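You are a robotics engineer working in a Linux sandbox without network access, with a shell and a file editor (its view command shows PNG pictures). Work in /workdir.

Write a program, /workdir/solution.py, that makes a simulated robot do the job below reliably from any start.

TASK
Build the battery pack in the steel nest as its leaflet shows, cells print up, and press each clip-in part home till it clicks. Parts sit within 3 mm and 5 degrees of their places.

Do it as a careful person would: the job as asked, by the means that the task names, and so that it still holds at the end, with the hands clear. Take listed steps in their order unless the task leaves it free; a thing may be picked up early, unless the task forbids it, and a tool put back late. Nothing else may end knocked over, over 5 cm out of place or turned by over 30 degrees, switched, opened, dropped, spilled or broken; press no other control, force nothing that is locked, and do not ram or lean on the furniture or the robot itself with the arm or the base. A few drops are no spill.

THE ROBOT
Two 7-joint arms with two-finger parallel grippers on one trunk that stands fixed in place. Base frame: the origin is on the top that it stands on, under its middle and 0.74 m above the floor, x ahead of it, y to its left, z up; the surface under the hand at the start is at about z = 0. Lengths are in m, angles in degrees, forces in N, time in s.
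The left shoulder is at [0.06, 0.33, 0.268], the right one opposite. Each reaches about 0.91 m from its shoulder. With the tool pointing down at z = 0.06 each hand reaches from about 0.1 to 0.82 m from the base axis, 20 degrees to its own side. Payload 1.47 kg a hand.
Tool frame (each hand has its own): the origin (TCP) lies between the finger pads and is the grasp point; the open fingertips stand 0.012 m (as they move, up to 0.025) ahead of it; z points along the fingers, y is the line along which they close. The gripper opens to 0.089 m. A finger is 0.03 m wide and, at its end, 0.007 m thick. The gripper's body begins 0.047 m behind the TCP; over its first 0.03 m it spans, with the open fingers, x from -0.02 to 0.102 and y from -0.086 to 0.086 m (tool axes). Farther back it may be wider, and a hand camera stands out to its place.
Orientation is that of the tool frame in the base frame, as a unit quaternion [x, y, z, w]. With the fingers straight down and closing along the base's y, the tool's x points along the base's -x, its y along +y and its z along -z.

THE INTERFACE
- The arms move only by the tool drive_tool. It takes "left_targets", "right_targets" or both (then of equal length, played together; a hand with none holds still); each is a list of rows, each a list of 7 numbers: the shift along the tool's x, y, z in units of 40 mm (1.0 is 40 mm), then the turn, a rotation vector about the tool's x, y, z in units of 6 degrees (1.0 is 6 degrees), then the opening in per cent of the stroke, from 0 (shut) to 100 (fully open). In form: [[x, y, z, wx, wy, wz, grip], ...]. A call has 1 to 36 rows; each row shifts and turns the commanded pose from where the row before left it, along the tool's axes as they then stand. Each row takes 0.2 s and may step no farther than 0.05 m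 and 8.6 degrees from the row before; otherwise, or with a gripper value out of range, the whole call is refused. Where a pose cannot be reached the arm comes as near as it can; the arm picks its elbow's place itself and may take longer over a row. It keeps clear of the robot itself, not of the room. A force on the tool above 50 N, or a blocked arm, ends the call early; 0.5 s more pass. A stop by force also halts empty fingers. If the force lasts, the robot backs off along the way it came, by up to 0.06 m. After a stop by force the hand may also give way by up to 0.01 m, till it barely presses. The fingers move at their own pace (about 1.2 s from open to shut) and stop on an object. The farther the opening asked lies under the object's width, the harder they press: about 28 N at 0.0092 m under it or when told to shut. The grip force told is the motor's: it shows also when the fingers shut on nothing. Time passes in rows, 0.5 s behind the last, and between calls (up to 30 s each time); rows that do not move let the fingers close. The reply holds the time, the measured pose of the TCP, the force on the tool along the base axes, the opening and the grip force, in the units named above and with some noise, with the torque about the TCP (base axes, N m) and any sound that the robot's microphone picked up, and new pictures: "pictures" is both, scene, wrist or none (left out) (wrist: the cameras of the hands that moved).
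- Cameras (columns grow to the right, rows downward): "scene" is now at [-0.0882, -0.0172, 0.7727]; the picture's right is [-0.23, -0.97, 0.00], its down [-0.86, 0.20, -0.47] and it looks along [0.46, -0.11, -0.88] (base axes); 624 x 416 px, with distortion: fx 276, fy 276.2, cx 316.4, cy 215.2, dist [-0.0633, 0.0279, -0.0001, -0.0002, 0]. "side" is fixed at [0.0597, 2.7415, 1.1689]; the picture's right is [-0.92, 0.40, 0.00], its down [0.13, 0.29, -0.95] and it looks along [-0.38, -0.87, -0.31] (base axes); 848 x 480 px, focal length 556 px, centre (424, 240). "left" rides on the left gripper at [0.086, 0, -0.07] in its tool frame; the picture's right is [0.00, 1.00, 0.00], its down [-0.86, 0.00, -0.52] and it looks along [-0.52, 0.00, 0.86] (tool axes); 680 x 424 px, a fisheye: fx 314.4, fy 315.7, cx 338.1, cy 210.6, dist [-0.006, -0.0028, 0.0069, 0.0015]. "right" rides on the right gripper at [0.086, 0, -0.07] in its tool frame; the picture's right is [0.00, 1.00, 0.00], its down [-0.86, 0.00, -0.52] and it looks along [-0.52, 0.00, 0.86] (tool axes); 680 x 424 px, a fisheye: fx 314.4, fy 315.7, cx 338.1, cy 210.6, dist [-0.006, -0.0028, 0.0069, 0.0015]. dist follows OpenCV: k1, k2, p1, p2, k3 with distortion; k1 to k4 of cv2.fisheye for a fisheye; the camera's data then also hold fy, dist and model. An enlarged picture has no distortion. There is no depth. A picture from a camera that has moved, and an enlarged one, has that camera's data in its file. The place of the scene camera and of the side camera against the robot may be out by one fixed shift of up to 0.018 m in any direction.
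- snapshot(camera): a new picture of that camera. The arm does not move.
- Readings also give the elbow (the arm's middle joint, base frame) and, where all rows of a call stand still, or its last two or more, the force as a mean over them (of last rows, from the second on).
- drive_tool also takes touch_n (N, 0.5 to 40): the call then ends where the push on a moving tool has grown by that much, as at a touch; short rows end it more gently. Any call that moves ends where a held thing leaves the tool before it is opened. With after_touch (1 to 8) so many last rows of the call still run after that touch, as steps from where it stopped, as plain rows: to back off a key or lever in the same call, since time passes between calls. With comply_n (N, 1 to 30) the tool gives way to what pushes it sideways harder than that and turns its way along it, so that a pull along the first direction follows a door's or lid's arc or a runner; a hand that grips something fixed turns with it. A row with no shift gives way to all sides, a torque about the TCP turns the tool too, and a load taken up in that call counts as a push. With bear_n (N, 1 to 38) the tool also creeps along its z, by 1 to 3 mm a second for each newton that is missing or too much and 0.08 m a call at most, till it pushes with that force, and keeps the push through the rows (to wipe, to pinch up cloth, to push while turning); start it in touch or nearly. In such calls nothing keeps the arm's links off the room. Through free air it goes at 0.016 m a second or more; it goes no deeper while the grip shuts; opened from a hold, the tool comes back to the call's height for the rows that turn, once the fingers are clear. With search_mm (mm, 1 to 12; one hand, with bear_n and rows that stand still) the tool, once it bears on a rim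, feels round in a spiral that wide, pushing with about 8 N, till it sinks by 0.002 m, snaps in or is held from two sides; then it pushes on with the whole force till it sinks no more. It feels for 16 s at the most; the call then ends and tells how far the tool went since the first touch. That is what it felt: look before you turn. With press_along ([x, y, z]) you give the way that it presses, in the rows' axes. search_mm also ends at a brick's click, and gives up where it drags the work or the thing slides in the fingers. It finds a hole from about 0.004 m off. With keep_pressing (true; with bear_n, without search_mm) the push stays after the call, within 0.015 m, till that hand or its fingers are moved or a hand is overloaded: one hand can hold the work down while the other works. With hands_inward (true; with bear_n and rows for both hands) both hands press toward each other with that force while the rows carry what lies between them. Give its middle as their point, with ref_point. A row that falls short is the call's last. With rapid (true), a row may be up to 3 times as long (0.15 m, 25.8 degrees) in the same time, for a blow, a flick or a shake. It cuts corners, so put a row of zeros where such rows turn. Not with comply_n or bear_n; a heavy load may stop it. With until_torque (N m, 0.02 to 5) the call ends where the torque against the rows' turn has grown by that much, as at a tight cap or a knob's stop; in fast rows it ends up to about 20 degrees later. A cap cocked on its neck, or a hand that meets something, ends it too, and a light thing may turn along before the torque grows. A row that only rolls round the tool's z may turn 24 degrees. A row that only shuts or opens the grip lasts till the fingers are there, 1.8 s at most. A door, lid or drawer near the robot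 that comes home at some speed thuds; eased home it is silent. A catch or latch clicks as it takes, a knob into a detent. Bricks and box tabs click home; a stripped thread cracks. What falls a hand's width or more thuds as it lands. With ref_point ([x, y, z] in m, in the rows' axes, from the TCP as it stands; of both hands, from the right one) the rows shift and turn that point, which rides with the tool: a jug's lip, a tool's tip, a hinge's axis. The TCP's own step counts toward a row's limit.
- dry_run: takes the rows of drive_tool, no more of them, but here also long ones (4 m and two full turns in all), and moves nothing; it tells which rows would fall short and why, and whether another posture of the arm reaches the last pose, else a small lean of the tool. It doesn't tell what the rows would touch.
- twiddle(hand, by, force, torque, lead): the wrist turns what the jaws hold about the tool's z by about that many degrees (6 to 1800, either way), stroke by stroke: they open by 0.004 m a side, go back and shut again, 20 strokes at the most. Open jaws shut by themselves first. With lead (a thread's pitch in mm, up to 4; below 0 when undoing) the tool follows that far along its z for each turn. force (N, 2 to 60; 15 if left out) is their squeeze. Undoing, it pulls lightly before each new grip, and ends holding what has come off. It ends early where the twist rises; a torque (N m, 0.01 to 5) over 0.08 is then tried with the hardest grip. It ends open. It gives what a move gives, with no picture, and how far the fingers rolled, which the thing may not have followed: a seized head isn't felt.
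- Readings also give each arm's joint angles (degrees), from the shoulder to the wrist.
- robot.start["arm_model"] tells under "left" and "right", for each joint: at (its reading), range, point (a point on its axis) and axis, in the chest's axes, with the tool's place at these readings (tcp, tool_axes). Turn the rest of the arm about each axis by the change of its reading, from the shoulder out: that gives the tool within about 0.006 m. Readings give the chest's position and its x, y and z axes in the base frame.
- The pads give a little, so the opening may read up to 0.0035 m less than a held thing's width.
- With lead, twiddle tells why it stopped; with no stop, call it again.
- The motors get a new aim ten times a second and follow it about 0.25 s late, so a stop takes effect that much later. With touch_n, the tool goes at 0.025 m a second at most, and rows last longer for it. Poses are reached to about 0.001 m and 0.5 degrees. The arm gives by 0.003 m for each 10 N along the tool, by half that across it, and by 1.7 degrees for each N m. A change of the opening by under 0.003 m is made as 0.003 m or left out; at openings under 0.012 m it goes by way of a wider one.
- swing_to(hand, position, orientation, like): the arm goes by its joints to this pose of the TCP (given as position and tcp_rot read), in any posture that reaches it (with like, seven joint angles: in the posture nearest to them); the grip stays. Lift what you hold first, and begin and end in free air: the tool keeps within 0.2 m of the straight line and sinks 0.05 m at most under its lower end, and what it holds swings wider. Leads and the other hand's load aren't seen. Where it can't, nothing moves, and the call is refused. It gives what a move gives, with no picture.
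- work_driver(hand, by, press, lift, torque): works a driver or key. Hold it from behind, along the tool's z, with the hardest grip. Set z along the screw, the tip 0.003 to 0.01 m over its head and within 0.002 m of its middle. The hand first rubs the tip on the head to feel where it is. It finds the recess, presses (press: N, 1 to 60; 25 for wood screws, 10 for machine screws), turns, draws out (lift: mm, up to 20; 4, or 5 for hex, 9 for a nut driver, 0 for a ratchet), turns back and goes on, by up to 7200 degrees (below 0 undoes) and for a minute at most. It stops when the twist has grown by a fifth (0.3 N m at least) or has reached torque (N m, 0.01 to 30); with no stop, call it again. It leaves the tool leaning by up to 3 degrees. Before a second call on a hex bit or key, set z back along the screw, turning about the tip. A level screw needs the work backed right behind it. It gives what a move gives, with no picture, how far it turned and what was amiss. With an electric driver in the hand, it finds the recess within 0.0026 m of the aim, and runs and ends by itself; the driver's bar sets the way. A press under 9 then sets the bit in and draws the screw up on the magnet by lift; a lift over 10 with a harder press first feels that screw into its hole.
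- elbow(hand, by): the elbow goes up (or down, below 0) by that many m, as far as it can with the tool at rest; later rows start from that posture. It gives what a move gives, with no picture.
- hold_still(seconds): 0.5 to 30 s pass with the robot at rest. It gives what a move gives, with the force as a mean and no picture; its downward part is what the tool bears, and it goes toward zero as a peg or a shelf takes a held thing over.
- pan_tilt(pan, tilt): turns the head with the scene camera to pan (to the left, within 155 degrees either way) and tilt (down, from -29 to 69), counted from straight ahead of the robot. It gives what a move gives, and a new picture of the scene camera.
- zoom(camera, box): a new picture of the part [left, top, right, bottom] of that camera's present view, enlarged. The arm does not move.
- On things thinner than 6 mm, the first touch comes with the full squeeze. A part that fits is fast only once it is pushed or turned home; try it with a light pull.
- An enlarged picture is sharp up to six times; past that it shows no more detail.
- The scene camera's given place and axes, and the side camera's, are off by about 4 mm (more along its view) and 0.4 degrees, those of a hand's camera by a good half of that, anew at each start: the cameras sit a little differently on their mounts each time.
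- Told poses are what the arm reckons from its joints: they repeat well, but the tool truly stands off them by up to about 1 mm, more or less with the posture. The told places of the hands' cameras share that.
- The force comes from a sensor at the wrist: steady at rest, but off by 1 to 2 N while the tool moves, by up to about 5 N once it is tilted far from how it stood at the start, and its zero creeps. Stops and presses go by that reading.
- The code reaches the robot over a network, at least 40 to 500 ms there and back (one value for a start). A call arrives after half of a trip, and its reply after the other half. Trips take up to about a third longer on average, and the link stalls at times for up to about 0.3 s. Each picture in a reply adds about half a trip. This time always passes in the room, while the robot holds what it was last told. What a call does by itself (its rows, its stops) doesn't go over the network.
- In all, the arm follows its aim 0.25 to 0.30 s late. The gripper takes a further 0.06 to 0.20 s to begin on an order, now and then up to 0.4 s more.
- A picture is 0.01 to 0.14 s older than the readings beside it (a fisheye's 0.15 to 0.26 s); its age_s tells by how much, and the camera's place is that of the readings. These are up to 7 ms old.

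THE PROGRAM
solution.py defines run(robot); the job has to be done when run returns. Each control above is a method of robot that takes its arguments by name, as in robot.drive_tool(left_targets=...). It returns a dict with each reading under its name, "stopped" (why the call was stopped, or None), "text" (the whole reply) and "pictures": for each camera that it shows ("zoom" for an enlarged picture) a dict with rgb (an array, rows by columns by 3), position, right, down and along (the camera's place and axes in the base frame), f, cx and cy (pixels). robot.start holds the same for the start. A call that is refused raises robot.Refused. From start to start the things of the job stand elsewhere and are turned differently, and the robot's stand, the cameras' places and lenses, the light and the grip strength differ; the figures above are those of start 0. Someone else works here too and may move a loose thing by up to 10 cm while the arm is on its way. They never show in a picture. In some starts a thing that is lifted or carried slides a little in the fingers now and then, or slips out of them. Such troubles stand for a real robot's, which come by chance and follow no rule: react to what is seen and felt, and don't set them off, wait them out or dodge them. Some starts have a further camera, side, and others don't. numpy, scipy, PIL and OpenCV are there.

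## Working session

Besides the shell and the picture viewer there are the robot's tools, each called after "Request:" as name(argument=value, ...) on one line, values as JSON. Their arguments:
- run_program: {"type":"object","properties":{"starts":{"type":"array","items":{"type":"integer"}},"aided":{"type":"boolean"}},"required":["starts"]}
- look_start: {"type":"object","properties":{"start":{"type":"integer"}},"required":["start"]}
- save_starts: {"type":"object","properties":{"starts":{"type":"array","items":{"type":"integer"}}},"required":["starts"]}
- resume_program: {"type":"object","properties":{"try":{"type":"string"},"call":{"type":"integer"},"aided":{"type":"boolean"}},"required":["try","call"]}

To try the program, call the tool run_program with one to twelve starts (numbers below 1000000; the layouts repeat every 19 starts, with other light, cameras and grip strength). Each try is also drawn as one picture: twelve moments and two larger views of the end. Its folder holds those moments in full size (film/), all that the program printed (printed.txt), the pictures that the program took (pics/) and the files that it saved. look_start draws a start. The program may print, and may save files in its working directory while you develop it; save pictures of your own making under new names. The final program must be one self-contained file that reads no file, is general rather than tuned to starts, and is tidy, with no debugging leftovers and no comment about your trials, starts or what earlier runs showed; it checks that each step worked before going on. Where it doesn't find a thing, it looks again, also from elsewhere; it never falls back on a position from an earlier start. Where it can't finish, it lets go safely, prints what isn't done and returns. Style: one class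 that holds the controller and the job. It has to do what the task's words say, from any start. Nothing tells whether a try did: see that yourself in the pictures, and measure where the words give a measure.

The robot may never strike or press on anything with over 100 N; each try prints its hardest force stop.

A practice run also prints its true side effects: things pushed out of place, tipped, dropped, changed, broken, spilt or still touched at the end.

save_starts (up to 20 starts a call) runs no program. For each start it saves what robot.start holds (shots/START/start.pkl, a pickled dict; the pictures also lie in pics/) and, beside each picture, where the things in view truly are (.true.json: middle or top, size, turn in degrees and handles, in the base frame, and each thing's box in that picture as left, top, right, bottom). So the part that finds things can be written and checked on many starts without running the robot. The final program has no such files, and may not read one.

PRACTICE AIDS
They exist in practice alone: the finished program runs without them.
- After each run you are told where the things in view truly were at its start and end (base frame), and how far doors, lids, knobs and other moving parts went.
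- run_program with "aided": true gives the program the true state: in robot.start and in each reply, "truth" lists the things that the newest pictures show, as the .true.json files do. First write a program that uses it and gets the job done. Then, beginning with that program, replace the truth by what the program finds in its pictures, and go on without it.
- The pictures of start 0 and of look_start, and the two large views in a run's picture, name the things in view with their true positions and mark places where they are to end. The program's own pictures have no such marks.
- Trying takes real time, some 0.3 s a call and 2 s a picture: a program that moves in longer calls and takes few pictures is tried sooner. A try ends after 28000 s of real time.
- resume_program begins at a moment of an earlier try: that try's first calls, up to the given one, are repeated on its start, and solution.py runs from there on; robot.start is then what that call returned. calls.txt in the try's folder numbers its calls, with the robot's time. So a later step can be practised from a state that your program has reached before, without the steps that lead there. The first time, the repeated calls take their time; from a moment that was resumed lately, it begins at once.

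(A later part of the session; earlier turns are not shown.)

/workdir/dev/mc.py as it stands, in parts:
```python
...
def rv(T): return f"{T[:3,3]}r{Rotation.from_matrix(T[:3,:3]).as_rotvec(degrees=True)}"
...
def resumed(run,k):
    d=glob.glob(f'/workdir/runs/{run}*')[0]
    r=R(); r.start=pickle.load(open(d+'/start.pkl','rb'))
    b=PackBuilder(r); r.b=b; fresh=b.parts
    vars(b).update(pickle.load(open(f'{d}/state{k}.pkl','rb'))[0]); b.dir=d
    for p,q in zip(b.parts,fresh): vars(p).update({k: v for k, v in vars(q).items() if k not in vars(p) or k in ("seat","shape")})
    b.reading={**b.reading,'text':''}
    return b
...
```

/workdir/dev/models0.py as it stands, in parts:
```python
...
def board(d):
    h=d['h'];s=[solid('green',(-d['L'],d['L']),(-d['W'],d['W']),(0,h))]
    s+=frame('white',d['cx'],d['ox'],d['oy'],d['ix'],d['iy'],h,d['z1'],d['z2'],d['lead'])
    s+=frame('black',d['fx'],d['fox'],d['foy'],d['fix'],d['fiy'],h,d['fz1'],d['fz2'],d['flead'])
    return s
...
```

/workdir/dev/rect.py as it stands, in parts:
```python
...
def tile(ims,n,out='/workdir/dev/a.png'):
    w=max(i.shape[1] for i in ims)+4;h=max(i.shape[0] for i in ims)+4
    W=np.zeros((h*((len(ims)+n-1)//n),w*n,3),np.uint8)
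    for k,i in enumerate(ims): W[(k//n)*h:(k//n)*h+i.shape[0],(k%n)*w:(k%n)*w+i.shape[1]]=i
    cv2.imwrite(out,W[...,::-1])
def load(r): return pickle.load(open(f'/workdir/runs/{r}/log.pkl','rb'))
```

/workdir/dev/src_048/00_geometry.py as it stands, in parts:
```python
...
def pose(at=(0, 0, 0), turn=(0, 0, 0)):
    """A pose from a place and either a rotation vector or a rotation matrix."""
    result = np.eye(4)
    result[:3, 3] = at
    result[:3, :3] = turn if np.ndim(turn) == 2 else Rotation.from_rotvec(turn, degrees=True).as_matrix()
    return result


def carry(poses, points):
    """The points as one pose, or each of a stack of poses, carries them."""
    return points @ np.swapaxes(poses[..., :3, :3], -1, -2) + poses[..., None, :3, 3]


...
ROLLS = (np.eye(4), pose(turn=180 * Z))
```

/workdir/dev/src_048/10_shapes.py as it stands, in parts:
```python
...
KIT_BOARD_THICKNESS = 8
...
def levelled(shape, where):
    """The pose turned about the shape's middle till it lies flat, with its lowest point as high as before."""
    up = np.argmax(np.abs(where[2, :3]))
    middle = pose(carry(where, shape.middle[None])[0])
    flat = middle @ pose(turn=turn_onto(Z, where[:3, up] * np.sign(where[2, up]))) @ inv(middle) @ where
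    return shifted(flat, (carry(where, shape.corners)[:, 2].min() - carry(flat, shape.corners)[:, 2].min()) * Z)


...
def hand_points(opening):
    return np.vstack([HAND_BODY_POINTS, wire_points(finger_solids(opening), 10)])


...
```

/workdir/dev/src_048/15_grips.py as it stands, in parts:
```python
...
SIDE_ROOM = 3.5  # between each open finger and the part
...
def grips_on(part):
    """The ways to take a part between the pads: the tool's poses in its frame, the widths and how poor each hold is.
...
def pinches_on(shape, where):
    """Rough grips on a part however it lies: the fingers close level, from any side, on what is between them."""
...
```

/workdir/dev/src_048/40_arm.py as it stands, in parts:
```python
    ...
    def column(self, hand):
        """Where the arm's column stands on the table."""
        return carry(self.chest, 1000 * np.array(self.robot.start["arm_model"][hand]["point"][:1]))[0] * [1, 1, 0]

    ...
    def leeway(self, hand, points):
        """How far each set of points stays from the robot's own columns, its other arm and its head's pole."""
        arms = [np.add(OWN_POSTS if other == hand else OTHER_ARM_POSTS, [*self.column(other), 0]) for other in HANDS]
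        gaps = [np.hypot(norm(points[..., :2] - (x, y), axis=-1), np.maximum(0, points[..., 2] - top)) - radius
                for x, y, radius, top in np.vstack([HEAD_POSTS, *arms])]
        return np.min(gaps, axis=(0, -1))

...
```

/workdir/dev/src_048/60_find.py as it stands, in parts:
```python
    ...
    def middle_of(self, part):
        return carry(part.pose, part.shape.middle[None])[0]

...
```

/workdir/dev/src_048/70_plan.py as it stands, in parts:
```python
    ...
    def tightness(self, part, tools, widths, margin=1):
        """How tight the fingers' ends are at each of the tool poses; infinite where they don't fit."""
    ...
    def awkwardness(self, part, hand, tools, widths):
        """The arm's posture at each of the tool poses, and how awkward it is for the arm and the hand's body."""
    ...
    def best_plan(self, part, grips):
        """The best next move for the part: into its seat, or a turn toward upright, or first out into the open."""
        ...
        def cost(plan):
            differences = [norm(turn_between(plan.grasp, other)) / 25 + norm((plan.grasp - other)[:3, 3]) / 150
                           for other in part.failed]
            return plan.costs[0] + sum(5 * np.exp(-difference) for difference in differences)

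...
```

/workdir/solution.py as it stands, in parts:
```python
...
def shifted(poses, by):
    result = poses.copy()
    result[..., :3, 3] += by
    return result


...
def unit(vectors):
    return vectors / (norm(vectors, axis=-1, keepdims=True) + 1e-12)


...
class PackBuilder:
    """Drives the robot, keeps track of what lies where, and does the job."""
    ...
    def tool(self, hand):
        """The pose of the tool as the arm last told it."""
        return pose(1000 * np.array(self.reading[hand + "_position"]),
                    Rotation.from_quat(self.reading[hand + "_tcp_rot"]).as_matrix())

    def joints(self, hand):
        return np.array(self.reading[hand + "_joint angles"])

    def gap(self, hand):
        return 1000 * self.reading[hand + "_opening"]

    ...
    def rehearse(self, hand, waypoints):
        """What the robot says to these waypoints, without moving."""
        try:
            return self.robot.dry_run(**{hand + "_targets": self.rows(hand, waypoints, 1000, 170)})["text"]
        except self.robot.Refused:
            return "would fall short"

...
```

View /workdir/runs/048_start177/film.png

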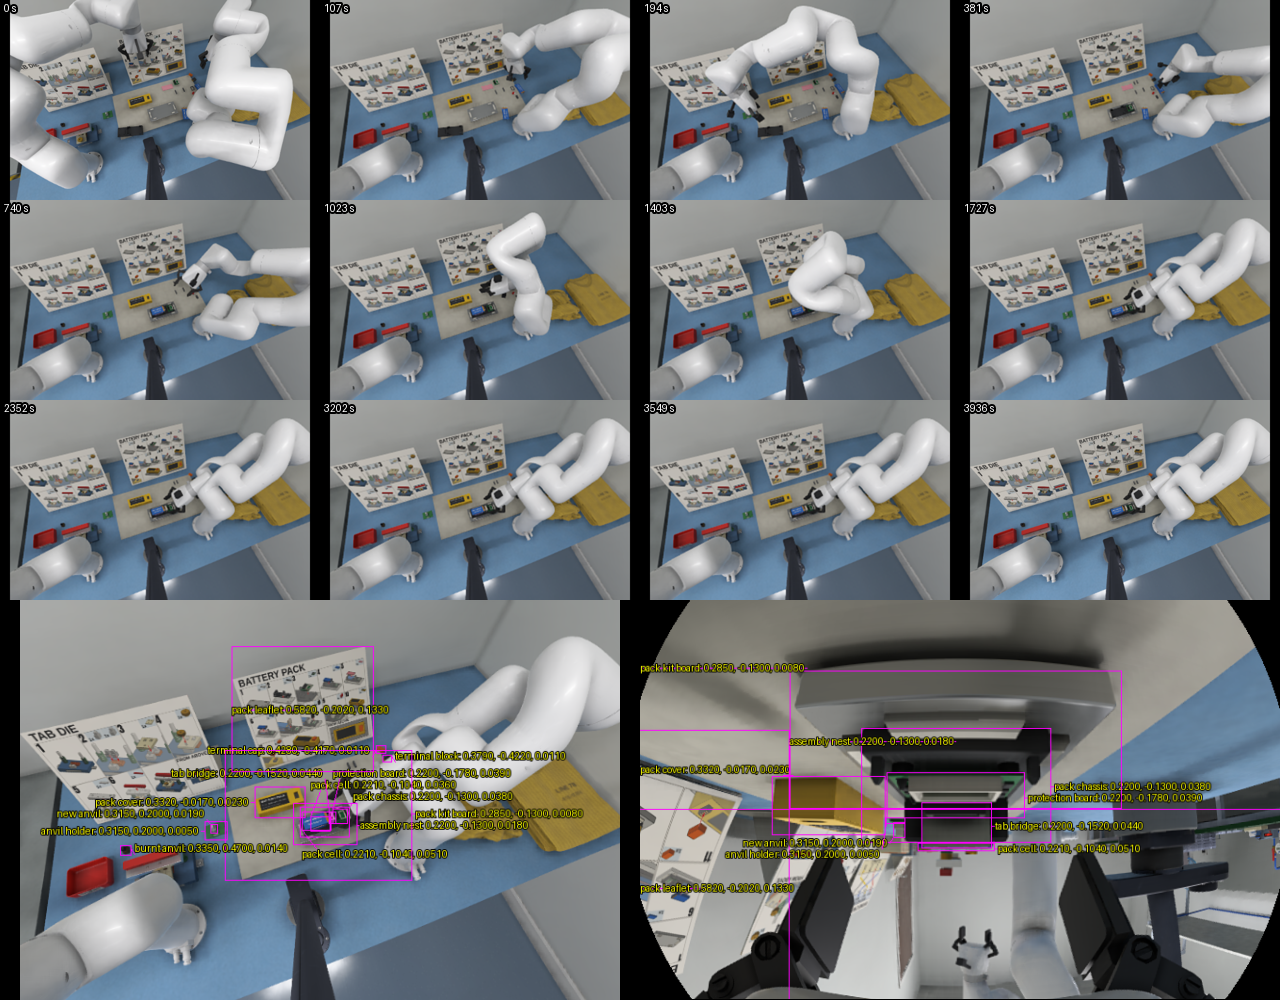

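View /workdir/runs/048_start164/film.png

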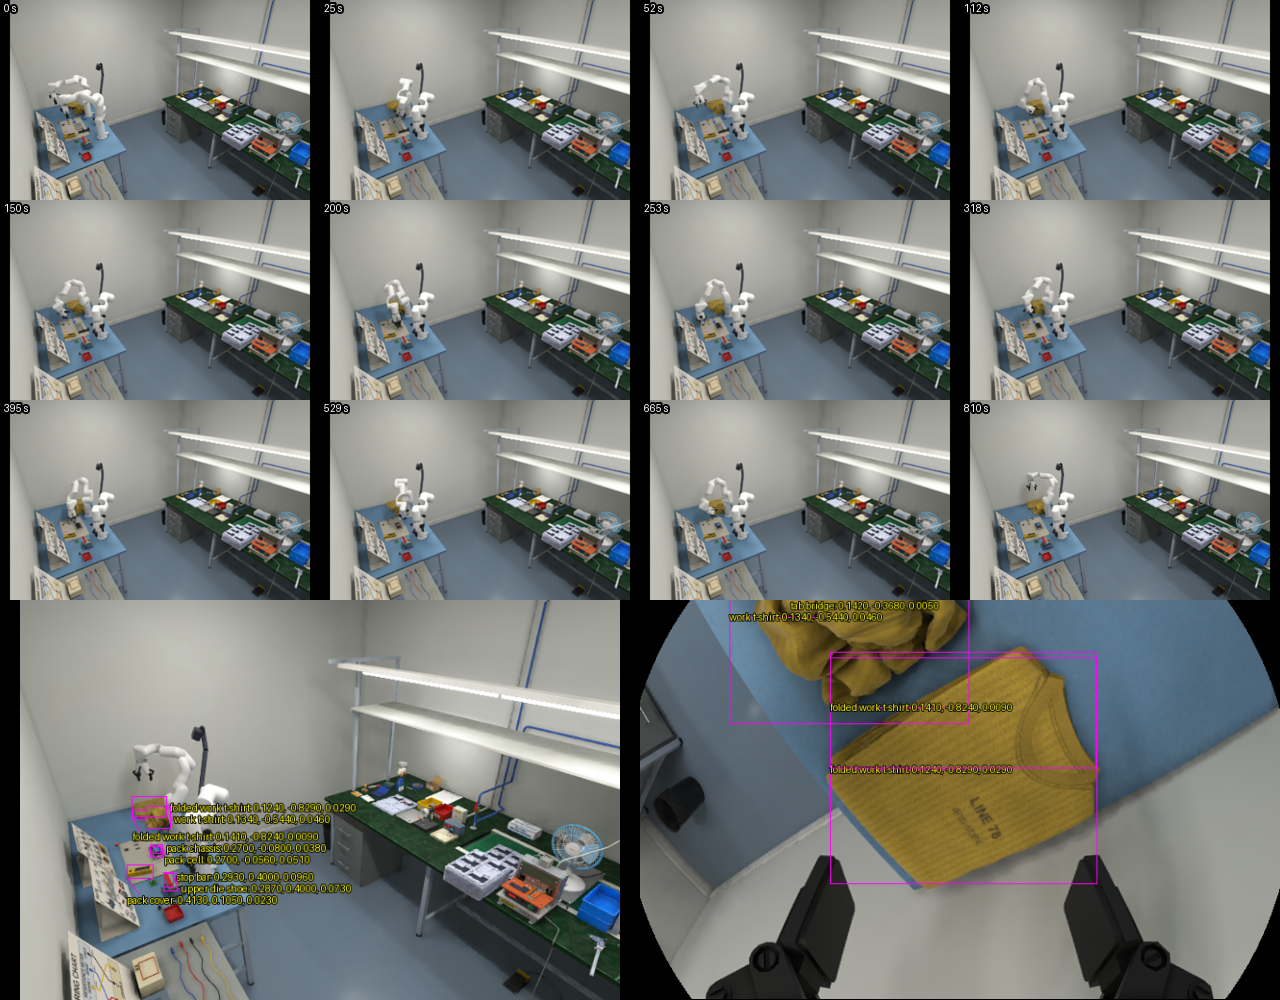

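```bash
cd /workdir/runs; sed -n 700,800p 048_start177/calls.txt | awk '{printf "%s:%s(%d) ", $1, substr($4,1,3), $2}'; echo; ls 048_start177/pics | sort -n | tail -8; cd ../dev; cat src/70_plan.py
```

```text
700:dri(1403) 701:elb(1404) 702:dry(1404) 703:dri(1409) 704:hol(1410) 705:zoo(1410) 706:dry(1411) 707:dri(1417) 708:elb(1418) 709:hol(1419) 710:zoo(1420) 711:elb(1421) 712:dry(1421) 713:dri(1427) 714:hol(1429) 715:zoo(1429) 716:dry(1430) 717:dri(1433) 718:hol(1434) 719:zoo(1434) 720:dry(1434) 721:dri(1437) 722:hol(1438) 723:zoo(1438) 724:dry(1441) 725:dri(1449) 726:dri(1454) 727:hol(1455) 728:zoo(1455) 729:dry(1459) 730:dri(1464) 731:hol(1466) 732:zoo(1466) 733:dry(1470) 734:dri(1475) 735:hol(1476) 736:zoo(1476) 737:dri(1483) 738:dry(1484) 739:dry(1484) 740:dri(1494) 741:dry(1494) 742:dry(1495) 743:dri(1505) 744:dry(1505) 745:dri(1513) 746:dri(1517) 747:elb(1519) 748:hol(1520) 749:zoo(1520) 750:dri(1521) 751:dri(1524) 752:dri(1527) 753:dri(1528) 754:dri(1530) 755:dri(1532) 756:hol(1533) 757:zoo(1533) 758:dry(1535) 759:dri(1542) 760:dri(1546) 761:hol(1547) 762:zoo(1548) 763:hol(1549) 764:zoo(1549) 765:dri(1550) 766:dri(1551) 767:dri(1558) 768:dri(1559) 769:dri(1560) 770:dri(1563) 771:dry(1563) 772:dry(1563) 773:dry(1563) 774:dri(1564) 775:dry(1564) 776:dry(1564) 777:dry(1564) 778:dri(1565) 779:dry(1566) 780:dry(1566) 781:dry(1566) 782:dri(1567) 783:dry(1567) 784:dry(1567) 785:dry(1567) 786:dri(1568) 787:dry(1569) 788:dry(1569) 789:dry(1569) 790:dri(1570) 791:dry(1570) 792:dry(1570) 793:dry(1570) 794:dri(1571) 795:dry(1572) 796:dry(1572) 797:dry(1572) 798:dri(1573) 799:dry(1573) 800:dry(1573) 
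814_zoom.json
814_zoom.png
822_zoom.json
822_zoom.png
827_zoom.json
827_zoom.png
829_zoom.json
829_zoom.png
    # ------------------------------------------------------------------------------- planning

    def pack(self):
        """The pose of the chassis in the nest."""
        return self.nest @ CHASSIS_IN_NEST

    def built(self):
        """The solids of the pack so far, in its own frame."""
        return [body for part in self.parts if part.home for body in placed(part.shape.solids, part.seat)]

    def seats(self, part):
        """The goals that put the part into the pack.

        A goal holds the poses that would do and their costs, the shape by which the place is
        found with that shape's pose, and how far above its pose the part may come to rest.
        """
        landmark = shape_of(self.built() or placed(DRAWINGS["nest"], inv(CHASSIS_IN_NEST)))
        short = 2.5 if part.kind in SETTING_FORCE else 0
        return [Record(poses=seat[None], costs=0, landmark=landmark, origin=self.pack(), short=short, final=True)
                for seat in alike(part.kind, self.pack() @ part.seat) if seat[2, 2] > 0]

    def stands(self, part, hand, lying):
        """The goal that sets the part down on a free spot of the kit board, lying like this but turned any way."""
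        shape = part.shape
        spots = carry(self.board, lattice(spaced(-250, 250, 12), spaced(-60, 190, 12), [0]))
        room = sum(self.relief(margin + shape.size / 2, without=part)(spots) < spots[:, 2] + 1
                   for margin in (5, 15, 25, 40))
        footprint = spots[:, None] + shape.size / 2 * lattice([-1, 1], [-1, 1], [0])
        on_board = self.relief(0, without=part)(footprint).min(1) > spots[:, 2] - 1
        dislike = 0.6 * (4 - room) + ((norm(spots - self.column(hand), axis=1) - 380) / 170) ** 2
        dislike += 30 * ((room == 0) | ~on_board)
        chosen = []
        for k in np.argsort(dislike):
            if len(chosen) < 3 and all(norm(spots[k] - spots[other]) > 60 for other in chosen):
                chosen.append(k)
        centred = pose(turn=lying[:3, :3]) @ pose(-shape.middle)
        turns = np.array([pose(turn=yaw * Z) @ centred for yaw in range(0, 360, 30)])
        lowest = carry(turns[0], shape.corners)[:, 2].min()
        poses = np.concatenate([shifted(turns, spots[k] - lowest * Z) for k in chosen])
        costs = np.repeat(dislike[chosen], len(turns)) + tippiness(shape, lying) + EXTRA_MOVE
        return Record(poses=poses, costs=costs, landmark=None, short=0, final=False)

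    def stages(self, part, hand, turns_left):
        """The goals that set the part down so many quarter turns from upright. The fuse stands only in its holder."""
        if part.kind == "fuse" and turns_left == 0:
            origin = self.board @ FUSE_IN_HOLDER
            return [Record(poses=seat[None], costs=EXTRA_MOVE, landmark=FUSE_HOLDER, origin=origin, short=2.5,
                           final=False) for seat in alike("fuse", origin)]
        return [self.stands(part, hand, lying) for lying in RESTING[part.kind][::40]
                if np.abs(lying[2, :3]).max() > 0.99 and turns_to_go(part.shape, lying) == turns_left]

    def tightness(self, part, tools, widths, margin=1):
        """How tight the fingers' ends are at each of the tool poses; infinite where they don't fit."""
        near, far = self.relief(margin, without=part), self.relief(3.5, without=part)
        lean = angle_between(tools[:, :3, 2], -Z)
        cost = np.full(len(tools), np.inf)
        for width, use in batches(np.where(lean < 76 - 4 * margin, widths, np.inf)):
            points = carry(tools[use], sweep_points(width, width + 2 * SIDE_ROOM))
            room, wide = ((points[..., 2] - under(points)).min(1) for under in (near, far))
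            cost[use] = np.where(room < LEAST_ROOM, np.inf, 0.5 * (wide < 0) + 0.15 * np.exp(-room / 1.5))
        return cost + (lean / 62) ** 2 + (lean / 66) ** 6

    def awkwardness(self, part, hand, tools, widths):
        """The arm's posture at each of the tool poses, and how awkward it is for the arm and the hand's body."""
        cost, joints = np.full(len(tools), np.inf), np.zeros((len(tools), 7))
        grounds = self.relief(4, part), self.relief(14, part), self.relief(5, part, outskirts=True)
        for width, use in batches(widths):
            opening = width + 2 * SIDE_ROOM
            points = carry(tools[use], np.vstack([HAND_BODY_POINTS, wire_points(knuckles(opening), 8)]))
            near, far, outside = ((points[..., 2] - under(points)).min(1) for under in grounds)
            leeway = self.leeway(hand, carry(tools[use], hand_points(opening)))
            dislike = np.exp(-near / 8) + 0.7 * (far < 0) + 5 * np.exp(-leeway / 14)
            dislike += (outside < 0) * (2.5 - outside / 12)
            cost[use] = np.where((near < 3) | (leeway < 3), np.inf, dislike)
        use = np.flatnonzero(np.isfinite(cost))
        if len(use):
            joints[use], strain = self.postures(hand, tools[use])
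            cost[use] += 0.6 * strain
        return joints, cost

    def reaches(self, part, hand, poses, tools, widths):
        """The postures and their awkwardness for each of the grips on the part at each of the poses."""
        pairs = (poses @ tools[:, None]).reshape(-1, 4, 4)
        joints, cost = self.awkwardness(part, hand, pairs, np.repeat(widths, len(poses)))
        return joints.reshape(len(tools), len(poses), 7), cost.reshape(len(tools), len(poses))

    def crowding(self, hand, tools):
        """A rough cost for how near the hand comes to the robot itself at each tool pose, rolled the better way."""
        outline = np.concatenate([body.corners for body in HAND_BODY])
        leeway = np.max([self.leeway(hand, carry(tools @ roll, outline)) for roll in ROLLS], axis=0)
        return 5 * np.exp(-np.maximum(leeway, -10) / 14)

    def plans(self, part, grips, lyings, hand, goals):
        """The grips with which the hand can bring the part to a goal, with the cost from each way that it may lie."""
        taking = grips.costs + self.tightness(part, lyings[0] @ grips.tools, grips.widths)
        taking += (angle_between(lyings[0, 2, :3], grips.tools[:, :3, 1]) / 30 - 3) ** 2
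        usable, found = np.flatnonzero(np.isfinite(taking)), []
        crowding = self.crowding(hand, lyings[0] @ grips.tools[usable])
        for goal in goals:
            placing = shifted(goal.poses[np.argmin(goal.costs)], goal.short * Z) @ grips.tools[usable]
            cost = taking[usable] + self.tightness(part, placing, grips.widths[usable])
            order = np.argsort(cost + crowding)[:np.isfinite(cost).sum()]
            order = order[np.sort(np.unique(grips.families[usable[order]], return_index=True)[1])]
            count, enough = 24 if goal.landmark else 10, len(found) + 4
            for first in range(0, min(len(order), 4 * count), count):
                if len(found) < enough:
                    chosen = order[first:first + count]
                    found += self.tried_grips(part, hand, lyings, goal, grips, usable[chosen], cost[chosen])
        return found

    def tried_grips(self, part, hand, lyings, goal, grips, chosen, cost):
        """The plans that the arm can carry out with the chosen grips, each rolled either way."""
        tools = np.concatenate([grips.tools[chosen] @ roll for roll in ROLLS])
        widths, cost = np.tile(grips.widths[chosen], 2), np.tile(cost, 2)
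        joints, before = self.reaches(part, hand, lyings, tools, widths)
        use, found = np.flatnonzero(np.isfinite(before).any(1)), []
        for k, ends, after in zip(use, *self.reaches(part, hand, goal.poses, tools[use], widths[use])):
            swing = np.abs(ends - joints[k][:, None]).max(2)
            costs = cost[k] + before[k] + np.min(after + goal.costs + swing / 250, axis=1)
            if np.isfinite(costs).any():
                found.append(Record(hand=hand, grasp=lyings[0] @ tools[k], grip=tools[k], width=widths[k],
                                    joints=joints[k, 0], rough=grips.rough, goal=goal, costs=costs))
        return found

    def can_take(self, plan):
        """Whether the arm can get to the plan's grasp. The robot is asked if that lies close to its own body."""
        opening = plan.width + 2 * SIDE_ROOM
        if plan.hand != self.working or self.leeway(plan.hand, carry(plan.grasp, hand_points(opening))) > 35:
            return True
        self.set_opening(plan.hand, opening)
        answers = (self.rehearse(plan.hand, [shifted(plan.grasp, rise * Z)]) for rise in (0, 60))
        return all("no clear posture" not in answer for answer in answers)

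    def best_plan(self, part, grips):
        """The best next move for the part: into its seat, or a turn toward upright, or first out into the open."""
        turns_left = turns_to_go(part.shape, part.pose) - 1
        goals = {hand: self.seats(part) + self.stages(part, hand, turns_left) for hand in HANDS}
        found = []

        def cost(plan):
            differences = [norm(turn_between(plan.grasp, other)) / 25 + norm((plan.grasp - other)[:3, 3]) / 150
                           for other in part.failed]
            return plan.costs[0] + sum(5 * np.exp(-difference) for difference in differences)

        def keep_best(plans):
            ranked = sorted((plan for plan in plans if np.isfinite(cost(plan))), key=cost)
            found.extend(itertools.islice(filter(self.can_take, ranked), 1))
        for hand in HANDS:
            if all(cost(plan) > 8 for plan in found):
                keep_best(self.plans(part, grips, part.pose[None], hand, goals[hand]))
        for hand in HANDS:
            if all(cost(plan) > 11 and (not plan.rough or cost(plan) > 22) for plan in found):
                clearing = self.stands(part, hand, part.pose)
                flat = np.array([levelled(part.shape, lying) for lying in clearing.poses])
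                onward = [plan.costs for other in HANDS for plan in self.plans(part, grips, flat, other, goals[other])]
                clearing.costs = clearing.costs + np.min([np.full(len(flat), 25.0), *onward], axis=0)
                clearing.short = 8
                keep_best(self.plans(part, pinches_on(part.shape, part.pose), part.pose[None], hand, [clearing]))
        return min(found, key=cost, default=None)
```

```bash
cd /workdir/dev; ls ../shots | tr '\n' ' ' | cut -c1-300; cat > probe1.py <<'EOF'

def run(robot):
    import pickle
    np.set_printoptions(suppress=True, precision=1, linewidth=200)
    now = robot.start
    class R:
        start = pickle.load(open('/workdir/shots/177/start.pkl', 'rb')); Refused = robot.Refused
        def __getattr__(s, n): return getattr(robot, n)
    b = PackBuilder(R()); b.reading = now; h = 'right'; b.working = h
    b.aim[h] = b.tool(h); b.opening[h] = b.gap(h)
    print(now['text'][:300].replace('\n', ' | '))
    print(b.tool(h), b.joints(h), now['right_elbow'], R.start['arm_model'][h]['range'])
    here = b.aim[h]
    for name, way in [('up', Z), ('back', -here[:3, 2]), ('x', X), ('-x', -X), ('y', Y), ('-y', -Y), ('x+up', unit(X + Z)), ('y+up', unit(Y + Z))]:
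        for d in (20, 100):
            print(name, d, b.rehearse(h, [shifted(here, d * way)]).replace('\n', ' ')[:330])
EOF
(cat final_048.py probe1.py) > ../solution.py
```

```text
0 1 10 11 12 13 14 15 16 17 18 2 3 4 5 6 7 8 9 
```

Request:
save_starts(starts=[177,164])

```text
shots/177: start.pkl, pics/000_scene.true.json, pics/000_right.true.json, pics/000_left.true.json, pics/000_side.true.json
shots/164: start.pkl, pics/000_scene.true.json, pics/000_right.true.json, pics/000_left.true.json, pics/000_side.true.json
```

Request:
resume_program(try="048_start177", call=770)

```text
start 177: the program ran to its end; ended at 1565 s after 16 calls; force stops 0; side effects: none; picture: runs/050_start177/film.png
truly, at the start (base frame, m): pack chassis middle [0.164, 0.087, 0.023], turned 77.0 degrees; pack cell middle [0.165, -0.26, 0.013], turned -15.0 degrees; spacer pad middle [0.38, -0.221, 0.01], turned 89.0 degrees; pack cell middle [0.296, -0.426, 0.01], turned -170.0 degrees; protection board middle [0.397, -0.29, 0.021], turned -90.0 degrees; tab bridge middle [0.14, -0.392, 0.013], turned 168.0 degrees; terminal block middle [0.379, -0.421, 0.011], turned -90.0 degrees; fuse middle [0.278, -0.371, 0.011], turned -142.0 degrees; pack cover middle [0.332, -0.017, 0.023], turned -91.0 degrees; terminal cap middle [0.426, -0.417, 0.011], turned -40.0 degrees; pack leaflet middle [0.582, -0.202, 0.133], turned -87.0 degrees; pack kit board middle [0.285, -0.13, 0.008], turned -90.0 degrees; assembly nest middle [0.22, -0.13, 0.018], turned -90.0 degrees; work t-shirt middle [0.084, -0.594, 0.046], its own corners (two of the hem, then the upper outer ends) [[0.042, -0.691, 0.002], [0.06, -0.66, 0.002], [0.123, -0.691, 0.031], [0.11, -0.689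, 0.004]], the middle of its top edge [0.106, -0.535, 0.079], 12% lying open; new anvil middle [0.315, 0.2, 0.019], turned -90.0 degrees; anvil holder middle [0.315, 0.2, 0.005], turned -90.0 degrees
truly, at the end (base frame, m): pack chassis middle [0.22, -0.13, 0.038], turned -90.0 degrees; pack cell middle [0.221, -0.104, 0.051], turned -90.0 degrees; spacer pad middle [0.221, -0.102, 0.043], turned 90.0 degrees; pack cell middle [0.221, -0.105, 0.036], turned -90.0 degrees; protection board middle [0.22, -0.178, 0.039], turned -90.0 degrees; tab bridge middle [0.22, -0.151, 0.044], turned -89.0 degrees; terminal block middle [0.379, -0.422, 0.011], turned -90.0 degrees; fuse middle [0.278, -0.371, 0.011], turned -142.0 degrees; pack cover middle [0.332, -0.017, 0.023], turned -91.0 degrees; terminal cap middle [0.428, -0.417, 0.01], turned -44.0 degrees; assembly nest middle [0.22, -0.13, 0.018], turned -90.0 degrees; pack kit board middle [0.285, -0.13, 0.008], turned -90.0 degrees; pack leaflet middle [0.582, -0.202, 0.133], turned -87.0 degrees; new anvil middle [0.315, 0.2, 0.019], turned -90.0 degrees; anvil holder middle [0.315, 0.2, 0.005], turned -90.0 degrees; work t-shirt middle [0.09, -0.588, 0.04], its own corners (two of the hem, then the upper outer ends) [[0.042, -0.691, 0.002], [0.06, -0.66, 0.002], [0.133, -0.688, 0.038], [0.108, -0.691, 0.003]], the middle of its top edge [0.118, -0.516, 0.043], 13% lying open
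clock: 1562.8 | left_position: [0.1647, 0.7144, 0.3306] | left_tcp_rot: [0.866, -0.5, -0.002, 0.0] | left_wrist_force: [-0.3, 0.2, 0.4] | left_mean force: [-0.26, -0.01, 0.36] | left_torque: [-0.03, -0.03, 0.0] | left_opening: 0.0888 | left_grasp_force: 0.1 | left_joint angles: [-12.0, -27.3, -49.7, 115.4, -20.8, 8
[[  -0.    -1.     0.   220.1]
 [  -0.7    0.     0.8 -170.9]
 [  -0.8    0.    -0.7   76.4]
 [   0.     0.     0.     1. ]] [ -81.9   31.7   54.1  164.9 -138.2  -25.9 -159. ] [0.1271, -0.502, 0.5013] [[-175.0, 175.0], [-116.0, 118.0], [-175.0, 175.0], [-3.0, 181.0], [-175.0, 175.0], [-95.0, 178.0], [-175.0, 175.0]]
up 20 every row is in reach
up 100 right hand would fall short: row 1 (row 1: the arm would meet the robot's body; short by 0.072 m and 0.0 degrees; another posture of the arm reaches the last pose)
back 20 every row is in reach
back 100 right hand would fall short: row 1 (row 1: the arm would meet the robot's body; short by 0.029 m and 0.0 degrees; another posture of the arm reaches the last pose)
x 20 every row is in reach
x 100 every row is in reach
-x 20 right hand would fall short: row 1 (row 1: the arm would meet the robot's body; short by 0.02 m and 0.0 degrees; another posture of the arm reaches the last pose)
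-x 100 right hand would fall short: row 1 (row 1: the arm would meet the robot's body; short by 0.1 m and 0.0 degrees; no clear posture reaches the last pose from here; it does with the tool turned by [-21.0, 14.0, 16.0] degrees about the base axes)
y 20 right hand would fall short: row 1 (row 1: the arm would meet the robot's body; short by 0.02 m and 0.0 degrees; another posture of the arm reaches the last pose)
y 100 right hand would fall short: row 1 (row 1: the arm would meet the robot's body; short by 0.1 m and 0.0 degrees; another posture of the arm reaches the last pose)
-y 20 every row is in reach
-y 100 every row is in reach
x+up 20 every row is in reach
x+up 100 every row is in reach
y+up 20 right hand would fall short: row 1 (row 1: the arm would meet the robot's body; short by 0.02 m and 0.0 degrees; another posture of the arm reaches the last pose)
y+up 100 right hand would fall short: row 1 (row 1: the arm would meet the robot's body; short by 0.1 m and 0.0 degrees; another posture of the arm reaches the last pose)
```

```bash
cd /workdir/dev; cp final_048.py ../solution.py; cat mc.py | head -70; grep -n -B1 -A3 "^OWN_POSTS\|^OTHER_ARM_POSTS\|^ARM_COLUMN\|^HAND_BODY \|^OUTSKIRTS\|^POSTURE_SEEDS" src/*.py | cut -d- -f2- | cut -c1-170
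```

```text
"""Offline: drop parts at random by a crude settling and see whether the planner has a move."""
import sys,time,glob,pickle,numpy as np
exec(''.join(open(f).read() for f in sorted(glob.glob(sys.argv[1]+'/*.py'))))
np.set_printoptions(precision=1,suppress=True,linewidth=200)
def rv(T): return f"{T[:3,3]}r{Rotation.from_matrix(T[:3,:3]).as_rotvec(degrees=True)}"
class R:
    Refused=Exception
    def dry_run(self,**k): return {'text':''}
    def drive_tool(self,**k): return self.b.reading
def resumed(run,k):
    d=glob.glob(f'/workdir/runs/{run}*')[0]
    r=R(); r.start=pickle.load(open(d+'/start.pkl','rb'))
    b=PackBuilder(r); r.b=b; fresh=b.parts
    vars(b).update(pickle.load(open(f'{d}/state{k}.pkl','rb'))[0]); b.dir=d
    for p,q in zip(b.parts,fresh): vars(p).update({k: v for k, v in vars(q).items() if k not in vars(p) or k in ("seat","shape")})
    b.reading={**b.reading,'text':''}
    return b
def drop(b,part,rng,near):
    shape=part.shape; g=b.relief(0,without=part)
    pts=np.vstack([shape.corners,wire_points(shape.solids,1.5),face_samples(shape.solids,planes_of(shape.solids),2).points])-shape.middle
    at=carry(b.nest,np.array([[rng.uniform(-95,95),rng.uniform(-45,65),0] if near else [rng.uniform(-120,280),rng.uniform(-60,200),0]]))[0]
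    Rm=Rotation.random(random_state=rng) if rng.random()<.5 else Rotation.from_rotvec(rng.normal(0,.3,3))*Rotation.from_matrix(b.nest[:3,:3])
    def height(at,Rm):
        p=Rm.apply(pts)+at*[1,1,0]; d=g(p)-p[:,2]; k=np.argmax(d); return d[k],p[k]+[0,0,d[k]]
    h,c=height(at,Rm); mu=rng.uniform(.15,.6)
    for it in range(2500):
        s=rng.choice([.3,1,3]); dR=Rotation.from_rotvec(np.radians(rng.normal(0,s,3)))
        com=at*[1,1,0]+[0,0,h]; slide=rng.normal(0,s*.4,3)*[1,1,0]*(rng.random()<.5)
        p=Rm.apply(pts)+com; low=np.flatnonzero(p[:,2]-g(p)<.4); c=p[rng.choice(low)]
        at2=c+dR.apply(com-c)+slide; R2=dR*Rm; h2,_=height(at2,R2)
        if h2+mu*norm(slide)<h-1e-3: at,Rm,h=at2,R2,h2
    return pose(at*[1,1,0]+[0,0,h],Rm.as_matrix())@pose(-shape.middle)
if __name__=='__main__':
    runs=['043_start109','043_start111','043_start112','043_start114','043_start107','043_start108']
    for seed in eval(sys.argv[2]):
        rng=np.random.default_rng(seed); k=1+seed%9; run=runs[seed//9%len(runs)]
        b=resumed(run,k); part=b.parts[k]
        try: part.pose=pickle.load(open(f'mc/{seed}.pkl','rb'))
        except FileNotFoundError:
            part.pose=drop(b,part,rng,True); pickle.dump(part.pose,open(f'mc/{seed}.pkl','wb'))
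        t=time.time(); plan=b.best_plan(part,grips_on(part))
        loc=inv(b.nest)@part.pose; mid=carry(loc,part.shape.middle[None])[0]
        print(seed,part.kind,mid,'up',loc[2,:3].round(2).tolist(),'NONE' if plan is None else f"{'rough' if plan.rough else 'fine'} c{plan.costs[0]:.0f} w{plan.width:.0f}",'%.0fs'%(time.time()-t),flush=True)
238-FULL_OPENING = 88.9
100, -47)) + solid("white", 38, 50, (-170, -100))
240-             + solid("black", (-62, -35), 18, (-127, -82)) + solid("black", (68, 108), 24, (-106, -65))
241-             + solid("white", 48, 48, (-290, -170)))
242-
-
279-OPEN_FINGERS = shape_of(fingertips(FULL_OPENING))
src/10_shapes.py:280:ARM_COLUMN = solid("white", 55, 55, (0, 14)) + solid("white", 42, 42, (0, 340))
281-HEAD_POLE = solid("black", (-110, 35), 40, (0, 800))
282-
283-# The room that a hand leaves to the robot itself, as upright posts: x, y, radius and height.
284-HEAD_POSTS = [(-50, 0, 50, 800)]
src/10_shapes.py:285:OWN_POSTS = [(0, 0, 69, 140), (0, 0, 55, 280), (20, 0, 60, 60)]
src/10_shapes.py:286:OTHER_ARM_POSTS = [(0, 0, 115, 650)]
287-LOW_ELBOW = 470
60, 0, 60, 140, 60, 60, 0], [60, 0, -60, 140, -60, 60, 0],
289-                          [0, 10, 30, 150, 140, 0, 0], [0, 10, -30, 150, -140, 0, 0]], float)
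290-
291-# Room that is left for whatever else stands on the table: round the kit board (in its frame),
292-# and everywhere as long as the kit board has not been found.
900, -400), 700, (0, 140))
294-             + solid("", (-400, -305), 700, (0, 30))
295-             + [s for k in range(8) for s in solid("", 900, (250 + 20 * k, 700), (0, 35 * (k + 1)))])
296-UNEXPLORED = solid("", 1200, 1200, (0, 250))
```

```bash
cd /workdir/dev; sed -n 1,7p src/15_grips.py; sed -n 24,131p src/15_grips.py
```

```text
# ------------------------------------------------------------------------------------- grips

WIDEST_GRIP = 65
WIDEST_PINCH = 80
SIDE_ROOM = 3.5  # between each open finger and the part
LEAST_ROOM = 0.4  # under the fingertips

@functools.cache
def sweep_points(width, opening):
    """Points on the fingers' ends as they move between the width and the opening."""
    tip = finger_reach(np.clip(18, width, opening))
    inner, outer = width / 2 + 0.4, opening / 2 + 7.1
    across = spaced(inner, outer, 3.6)
    points = np.vstack([lattice(spaced(-15.5, 15.5, 3.5), across, [tip]),
                        lattice([-15.5, 15.5], across, tip - spaced(3.5, 39, 3.6)),
                        lattice([-7.6, 0, 7.6], [outer + 3.5, outer + 7], tip - spaced(10.3, 39, 7))])
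    return np.vstack([points, points * [1, -1, 1]])


def grips_across(shape, handle, axis):
    """The ways to pinch a handle, given by its corners, along one of the shape's axes."""
    width = np.ptp(handle[:, axis])
    ends = [handle[np.abs(handle[:, axis] - end) < 0.3] for end in (handle[:, axis].min(), handle[:, axis].max())]
    low, high = np.max([end.min(0) for end in ends], axis=0), np.min([end.max(0) for end in ends], axis=0)
    area = np.delete(high - low, axis).prod()
    if width > WIDEST_GRIP or area < 8:
        return
    counts = np.int32(np.clip(2 * (high - low), 1, 30))
    face = low + lattice(*[(np.arange(n) + 0.5) / n for n in counts]) * (high - low)
    for pitch in range(0, 360, 5):
        turn = pose(turn=np.roll(np.eye(3), axis - 1, axis=0)) @ pose(turn=pitch * Y)
        flat, rim, whole = (carry(inv(turn), points - shape.middle)
                            for points in (face, lattice(*zip(low, high)), shape.corners))
        ways = lattice(spaced(-24, 24, 2), rim[:, 2].min() + np.r_[1.5:5:0.5, 5:10, 10:26:2])
        bite = np.minimum(PAD_HALF_WIDTH - np.abs(flat[:, 0] - ways[:, :1]), ways[:, 1:] - flat[:, 2])
        contact = np.clip(bite / 2.5, 0, 1) * area / len(face)
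        held = contact.sum(1) + 1e-9
        lever = norm((contact @ face / held[:, None] - shape.middle)[:, :2], axis=1)
        cost = np.log(120 / np.minimum(held, 120)) + lever / 10 + (ways[:, 0] / 30) ** 2 + 0.2 * (pitch % 90 > 0)
        for k in np.flatnonzero((held > 2.5) & (ways[:, 1] - whole[:, 2].min() < 55)):
            tool = pose(shape.middle) @ turn @ pose((ways[k, 0], 0, ways[k, 1] - finger_reach(width)))
            yield tool, width, cost[k], 360 * axis + pitch


def grip_table(rows, rough):
    tools, widths, costs, families = (np.array([row[k] for row in rows]) for k in range(4))
    return Record(tools=tools.reshape(-1, 4, 4), widths=widths, costs=costs, families=families, rough=rough)


def grips_on(part):
    """The ways to take a part between the pads: the tool's poses in its frame, the widths and how poor each hold is.

    Grips of one family differ only in where they take the part, not in the tool's direction. The
    protection board can also be taken by its white socket, with the fingertips just above its chips.
    """
    shape = part.shape
    rows = [row for axis in range(3) for row in grips_across(shape, SHAPES[part.kind].corners, axis)]
    if part.kind == "protection board":
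        handle = np.concatenate([body.corners for body in shape.solids if body.colour == "white"])
        rows += [(tool, width, cost, family + 1080) for tool, width, cost, family in grips_across(shape, handle, 1)
                 if carry(tool, sweep_points(width, width))[:, 2].min() > handle[:, 2].min() + 1.6]
    return grip_table(rows, rough=False)


def pinches_on(shape, where):
    """Rough grips on a part however it lies: the fingers close level, from any side, on what is between them."""
    rows, points = [], np.vstack([shape.edges.points, shape.faces.points])
    level = where[:2, np.argmin(np.abs(where[2, :3]))]
    facing = pose(carry(where, shape.middle[None])[0], np.degrees(np.arctan2(level[1], level[0])) * Z)
    for family, (yaw, pitch) in enumerate(lattice(range(0, 180, 15), range(-40, 41, 20))):
        turn = inv(where) @ facing @ pose(turn=yaw * Z) @ POINTING_DOWN @ pose(turn=pitch * Y)
        local, across = carry(inv(turn), points), points[:, np.argmax(np.abs(turn[:3, 1]))]
        skew = np.degrees(np.arccos(min(1, np.abs(turn[:3, 1]).max())))
        for x, depth in lattice(spaced(-27, 27, 3), local[:, 2].min() + np.r_[2:6:0.5, 6:16, 16:26:2]):
            bite = np.minimum(PAD_HALF_WIDTH - np.abs(local[:, 0] - x), depth - local[:, 2])
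            held, between = local[bite > 1], local[bite > -3, 1]
            if len(held) > 5 and np.ptp(across[bite > 1]) > 0.7 * np.ptp(across) and np.ptp(between) < WIDEST_PINCH:
                width, area = np.ceil(np.ptp(between)), np.ptp(held[:, 0]) * np.ptp(held[:, 2]) + 1
                cost = np.log(120 / min(area, 120)) + abs(held[:, 0].mean()) / 10 + (x / 30) ** 2 + (skew / 25) ** 2
                cost += 1.5 * (width > WIDEST_GRIP) + 3 * (1 - np.ptp(held[:, 1]) / np.ptp(local[:, 1]))
                tool = turn @ pose((x, (between.min() + between.max()) / 2, depth - finger_reach(width)))
                rows.append((tool, width, cost, family))
    return grip_table(rows, rough=True)


def way_out(tool):
    """The steepest direction in which the fingers can leave a part without touching it."""
    return unit(Z - tool[2, 1] * tool[:3, 1])


def batches(widths):
    """Each of the finite widths with the indices of the grips that have it, a few hundred at a time."""
    for width in set(widths[np.isfinite(widths)]):
        use = np.flatnonzero(widths == width)
        for first in range(0, len(use), 500):
            yield width, use[first:first + 500]


def turns_to_go(shape, where):
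    """How many quarter turns a part that lies like this is from upright. A long one can't be rolled off its side."""
    up = np.argmax(np.abs(where[2, :3]))
    if up == 2:
        return 0 if where[2, 2] > 0 else 2
    return 2 if up == 1 and shape.high[0] - shape.low[0] > WIDEST_GRIP else 1


def tippiness(shape, where):
    """How easily a part falls over that is set down like this."""
    up = np.argmax(np.abs(where[2, :3]))
    heights = shape.corners[:, up] * np.sign(where[2, up])
    footing = np.delete(np.ptp(shape.corners[heights < heights.min() + 0.5], axis=0), up).min()
    return min(6, np.ptp(heights) / footing / 3)
```

```bash
cd /workdir/dev; cat > nb.py <<'EOF'
import sys; sys.argv=['x',sys.argv[1]]+sys.argv[2:]
exec(open('mc.py').read().split("if __name__")[0])
b=resumed('043_start107',5); part=b.parts[5]; print(part.kind, rv(part.pose), b.middle_of(part), part.shape.low, part.shape.high, b.column('right'))
print(part.pose)
flat=levelled(part.shape,part.pose); mid=carry(flat,part.shape.middle[None])[0]
T=pose((142,-368,0))@pose(turn=-7*Z)@pose(-mid*[1,1,0])@flat
T[2,3]-=carry(T,part.shape.corners)[:,2].min()-(b.board[2,3]-KIT_BOARD_THICKNESS)
part.pose=T; c=carry(T,part.shape.corners); print(norm((c-b.column('right'))[:,:2],axis=1).min(),norm((c-b.column('right'))[:,:2],axis=1).max())
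pickle.dump(T,open('b164.pkl','wb'))
t=time.time(); plan=b.best_plan(part,grips_on(part)); print(plan and (plan.rough,plan.costs[0]),time.time()-t)
for name,g in (('fine',grips_on(part)),('rough',pinches_on(part.shape,T))):
    tools=np.concatenate([T@g.tools@r for r in ROLLS]); w=np.tile(g.widths,2)
    ti=b.tightness(part,tools,w); ok=np.isfinite(ti); tools,w=tools[ok],w[ok]
    lee=np.array([b.leeway('right',carry(t,hand_points(x+2*SIDE_ROOM))) for t,x in zip(tools,w)])
    print(name,len(ok),ok.sum(),'leeway best',np.sort(lee)[::-1][[0,10,50,200]])
    k=np.argsort(-lee)[:300]; j,cost=b.awkwardness(part,'right',tools[k],w[k]); print(np.isfinite(cost).sum(), cost.min())
EOF
python nb.py src; cat t_pole.py | head -40
```

```text
tab bridge [ 168.  -377.5    2.8]r[-63.4 -44.7 -94.4] [ 171.5 -367.3    7.2] [ -5.2 -14.    0. ] [ 5.1 14.  23.2] [  60.1 -329.9    0. ]
[[  -0.1    0.9    0.3  168. ]
 [  -0.4   -0.3    0.9 -377.5]
 [   0.9   -0.     0.4    2.8]
 [   0.     0.     0.     1. ]]
76.76926997230787 105.17459171274746
None 20.589549779891968
fine 155350 12030 leeway best [15.6 14.2 12.   7.2]
109 14.37122799178444
rough 32784 12404 leeway best [18.5 12.9  7.9  1.1]
48 14.915987590278643
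def run(robot):
    import re
    np.set_printoptions(suppress=True,linewidth=200,precision=0)
    b=PackBuilder(robot);h='right'
    b.take_over(h);b.set_opening(h,30)
    def probe(G,way,n,tag):
        line=[shifted(G,way*6*k) for k in range(1,n)]
        t=b.rehearse(h,line);m=re.search(r"\(row (\d+): (.*?); short by ([\d.]+) m",t)
        if not m: print(tag,'free to',line[-1][:3,3]);return
        T=shifted(line[int(m.group(1))-1],-way*1000*float(m.group(3)));P=carry(T,hand_points(30))
        sel=np.abs(P[:,1])<45 if way[0] else np.abs(P[:,0]+100)<150
        j=np.argmax(P[sel]@way);q=b.solve(h,T[None],b.joints(h)[None])[0];print(tag,m.group(2)[-12:],T[:3,3],'lead',P[sel][j],'wrist',b.forward(h,q)[1][0,5])
    def go(G):
        q,c=b.postures(h,G[None]);return b.travel(h,G,q[0])
    b.nest=pose((270,-180,8),-90*Z)
    for z in (90,300):
        for yaw in (0,180):
            G=pose((150,0,z),yaw*Z)@POINTING_DOWN
            if go(G): probe(G,-X,36,f'front z{z} yaw{yaw}')
    for x in (-40,-90,-140):
        for yaw in (0,90):
            G=pose((x,-175,130),yaw*Z)@POINTING_DOWN
            if go(G): probe(G,Y,30,f'side x{x} yaw{yaw}')
            else: print('no go',x,yaw)
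```

```bash
cd /workdir/runs/048_start164/pics; python - <<'EOF'
import cv2,numpy as np,glob
fs=[f for f in sorted(glob.glob('*_zoom.png'),key=lambda f:int(f.split('_')[0])) if int(f.split('_')[0])>=328][:12]
ims=[]
for f in fs:
    im=cv2.resize(cv2.imread(f),(300,300)); cv2.putText(im,f[:3],(4,20),0,.7,(0,0,255),2); ims.append(im)
while len(ims)%4: ims.append(ims[0]*0)
cv2.imwrite('/workdir/dev/a.png',np.vstack([np.hstack(ims[k:k+4]) for k in range(0,len(ims),4)]))
EOF
```

```text
(no output)
```

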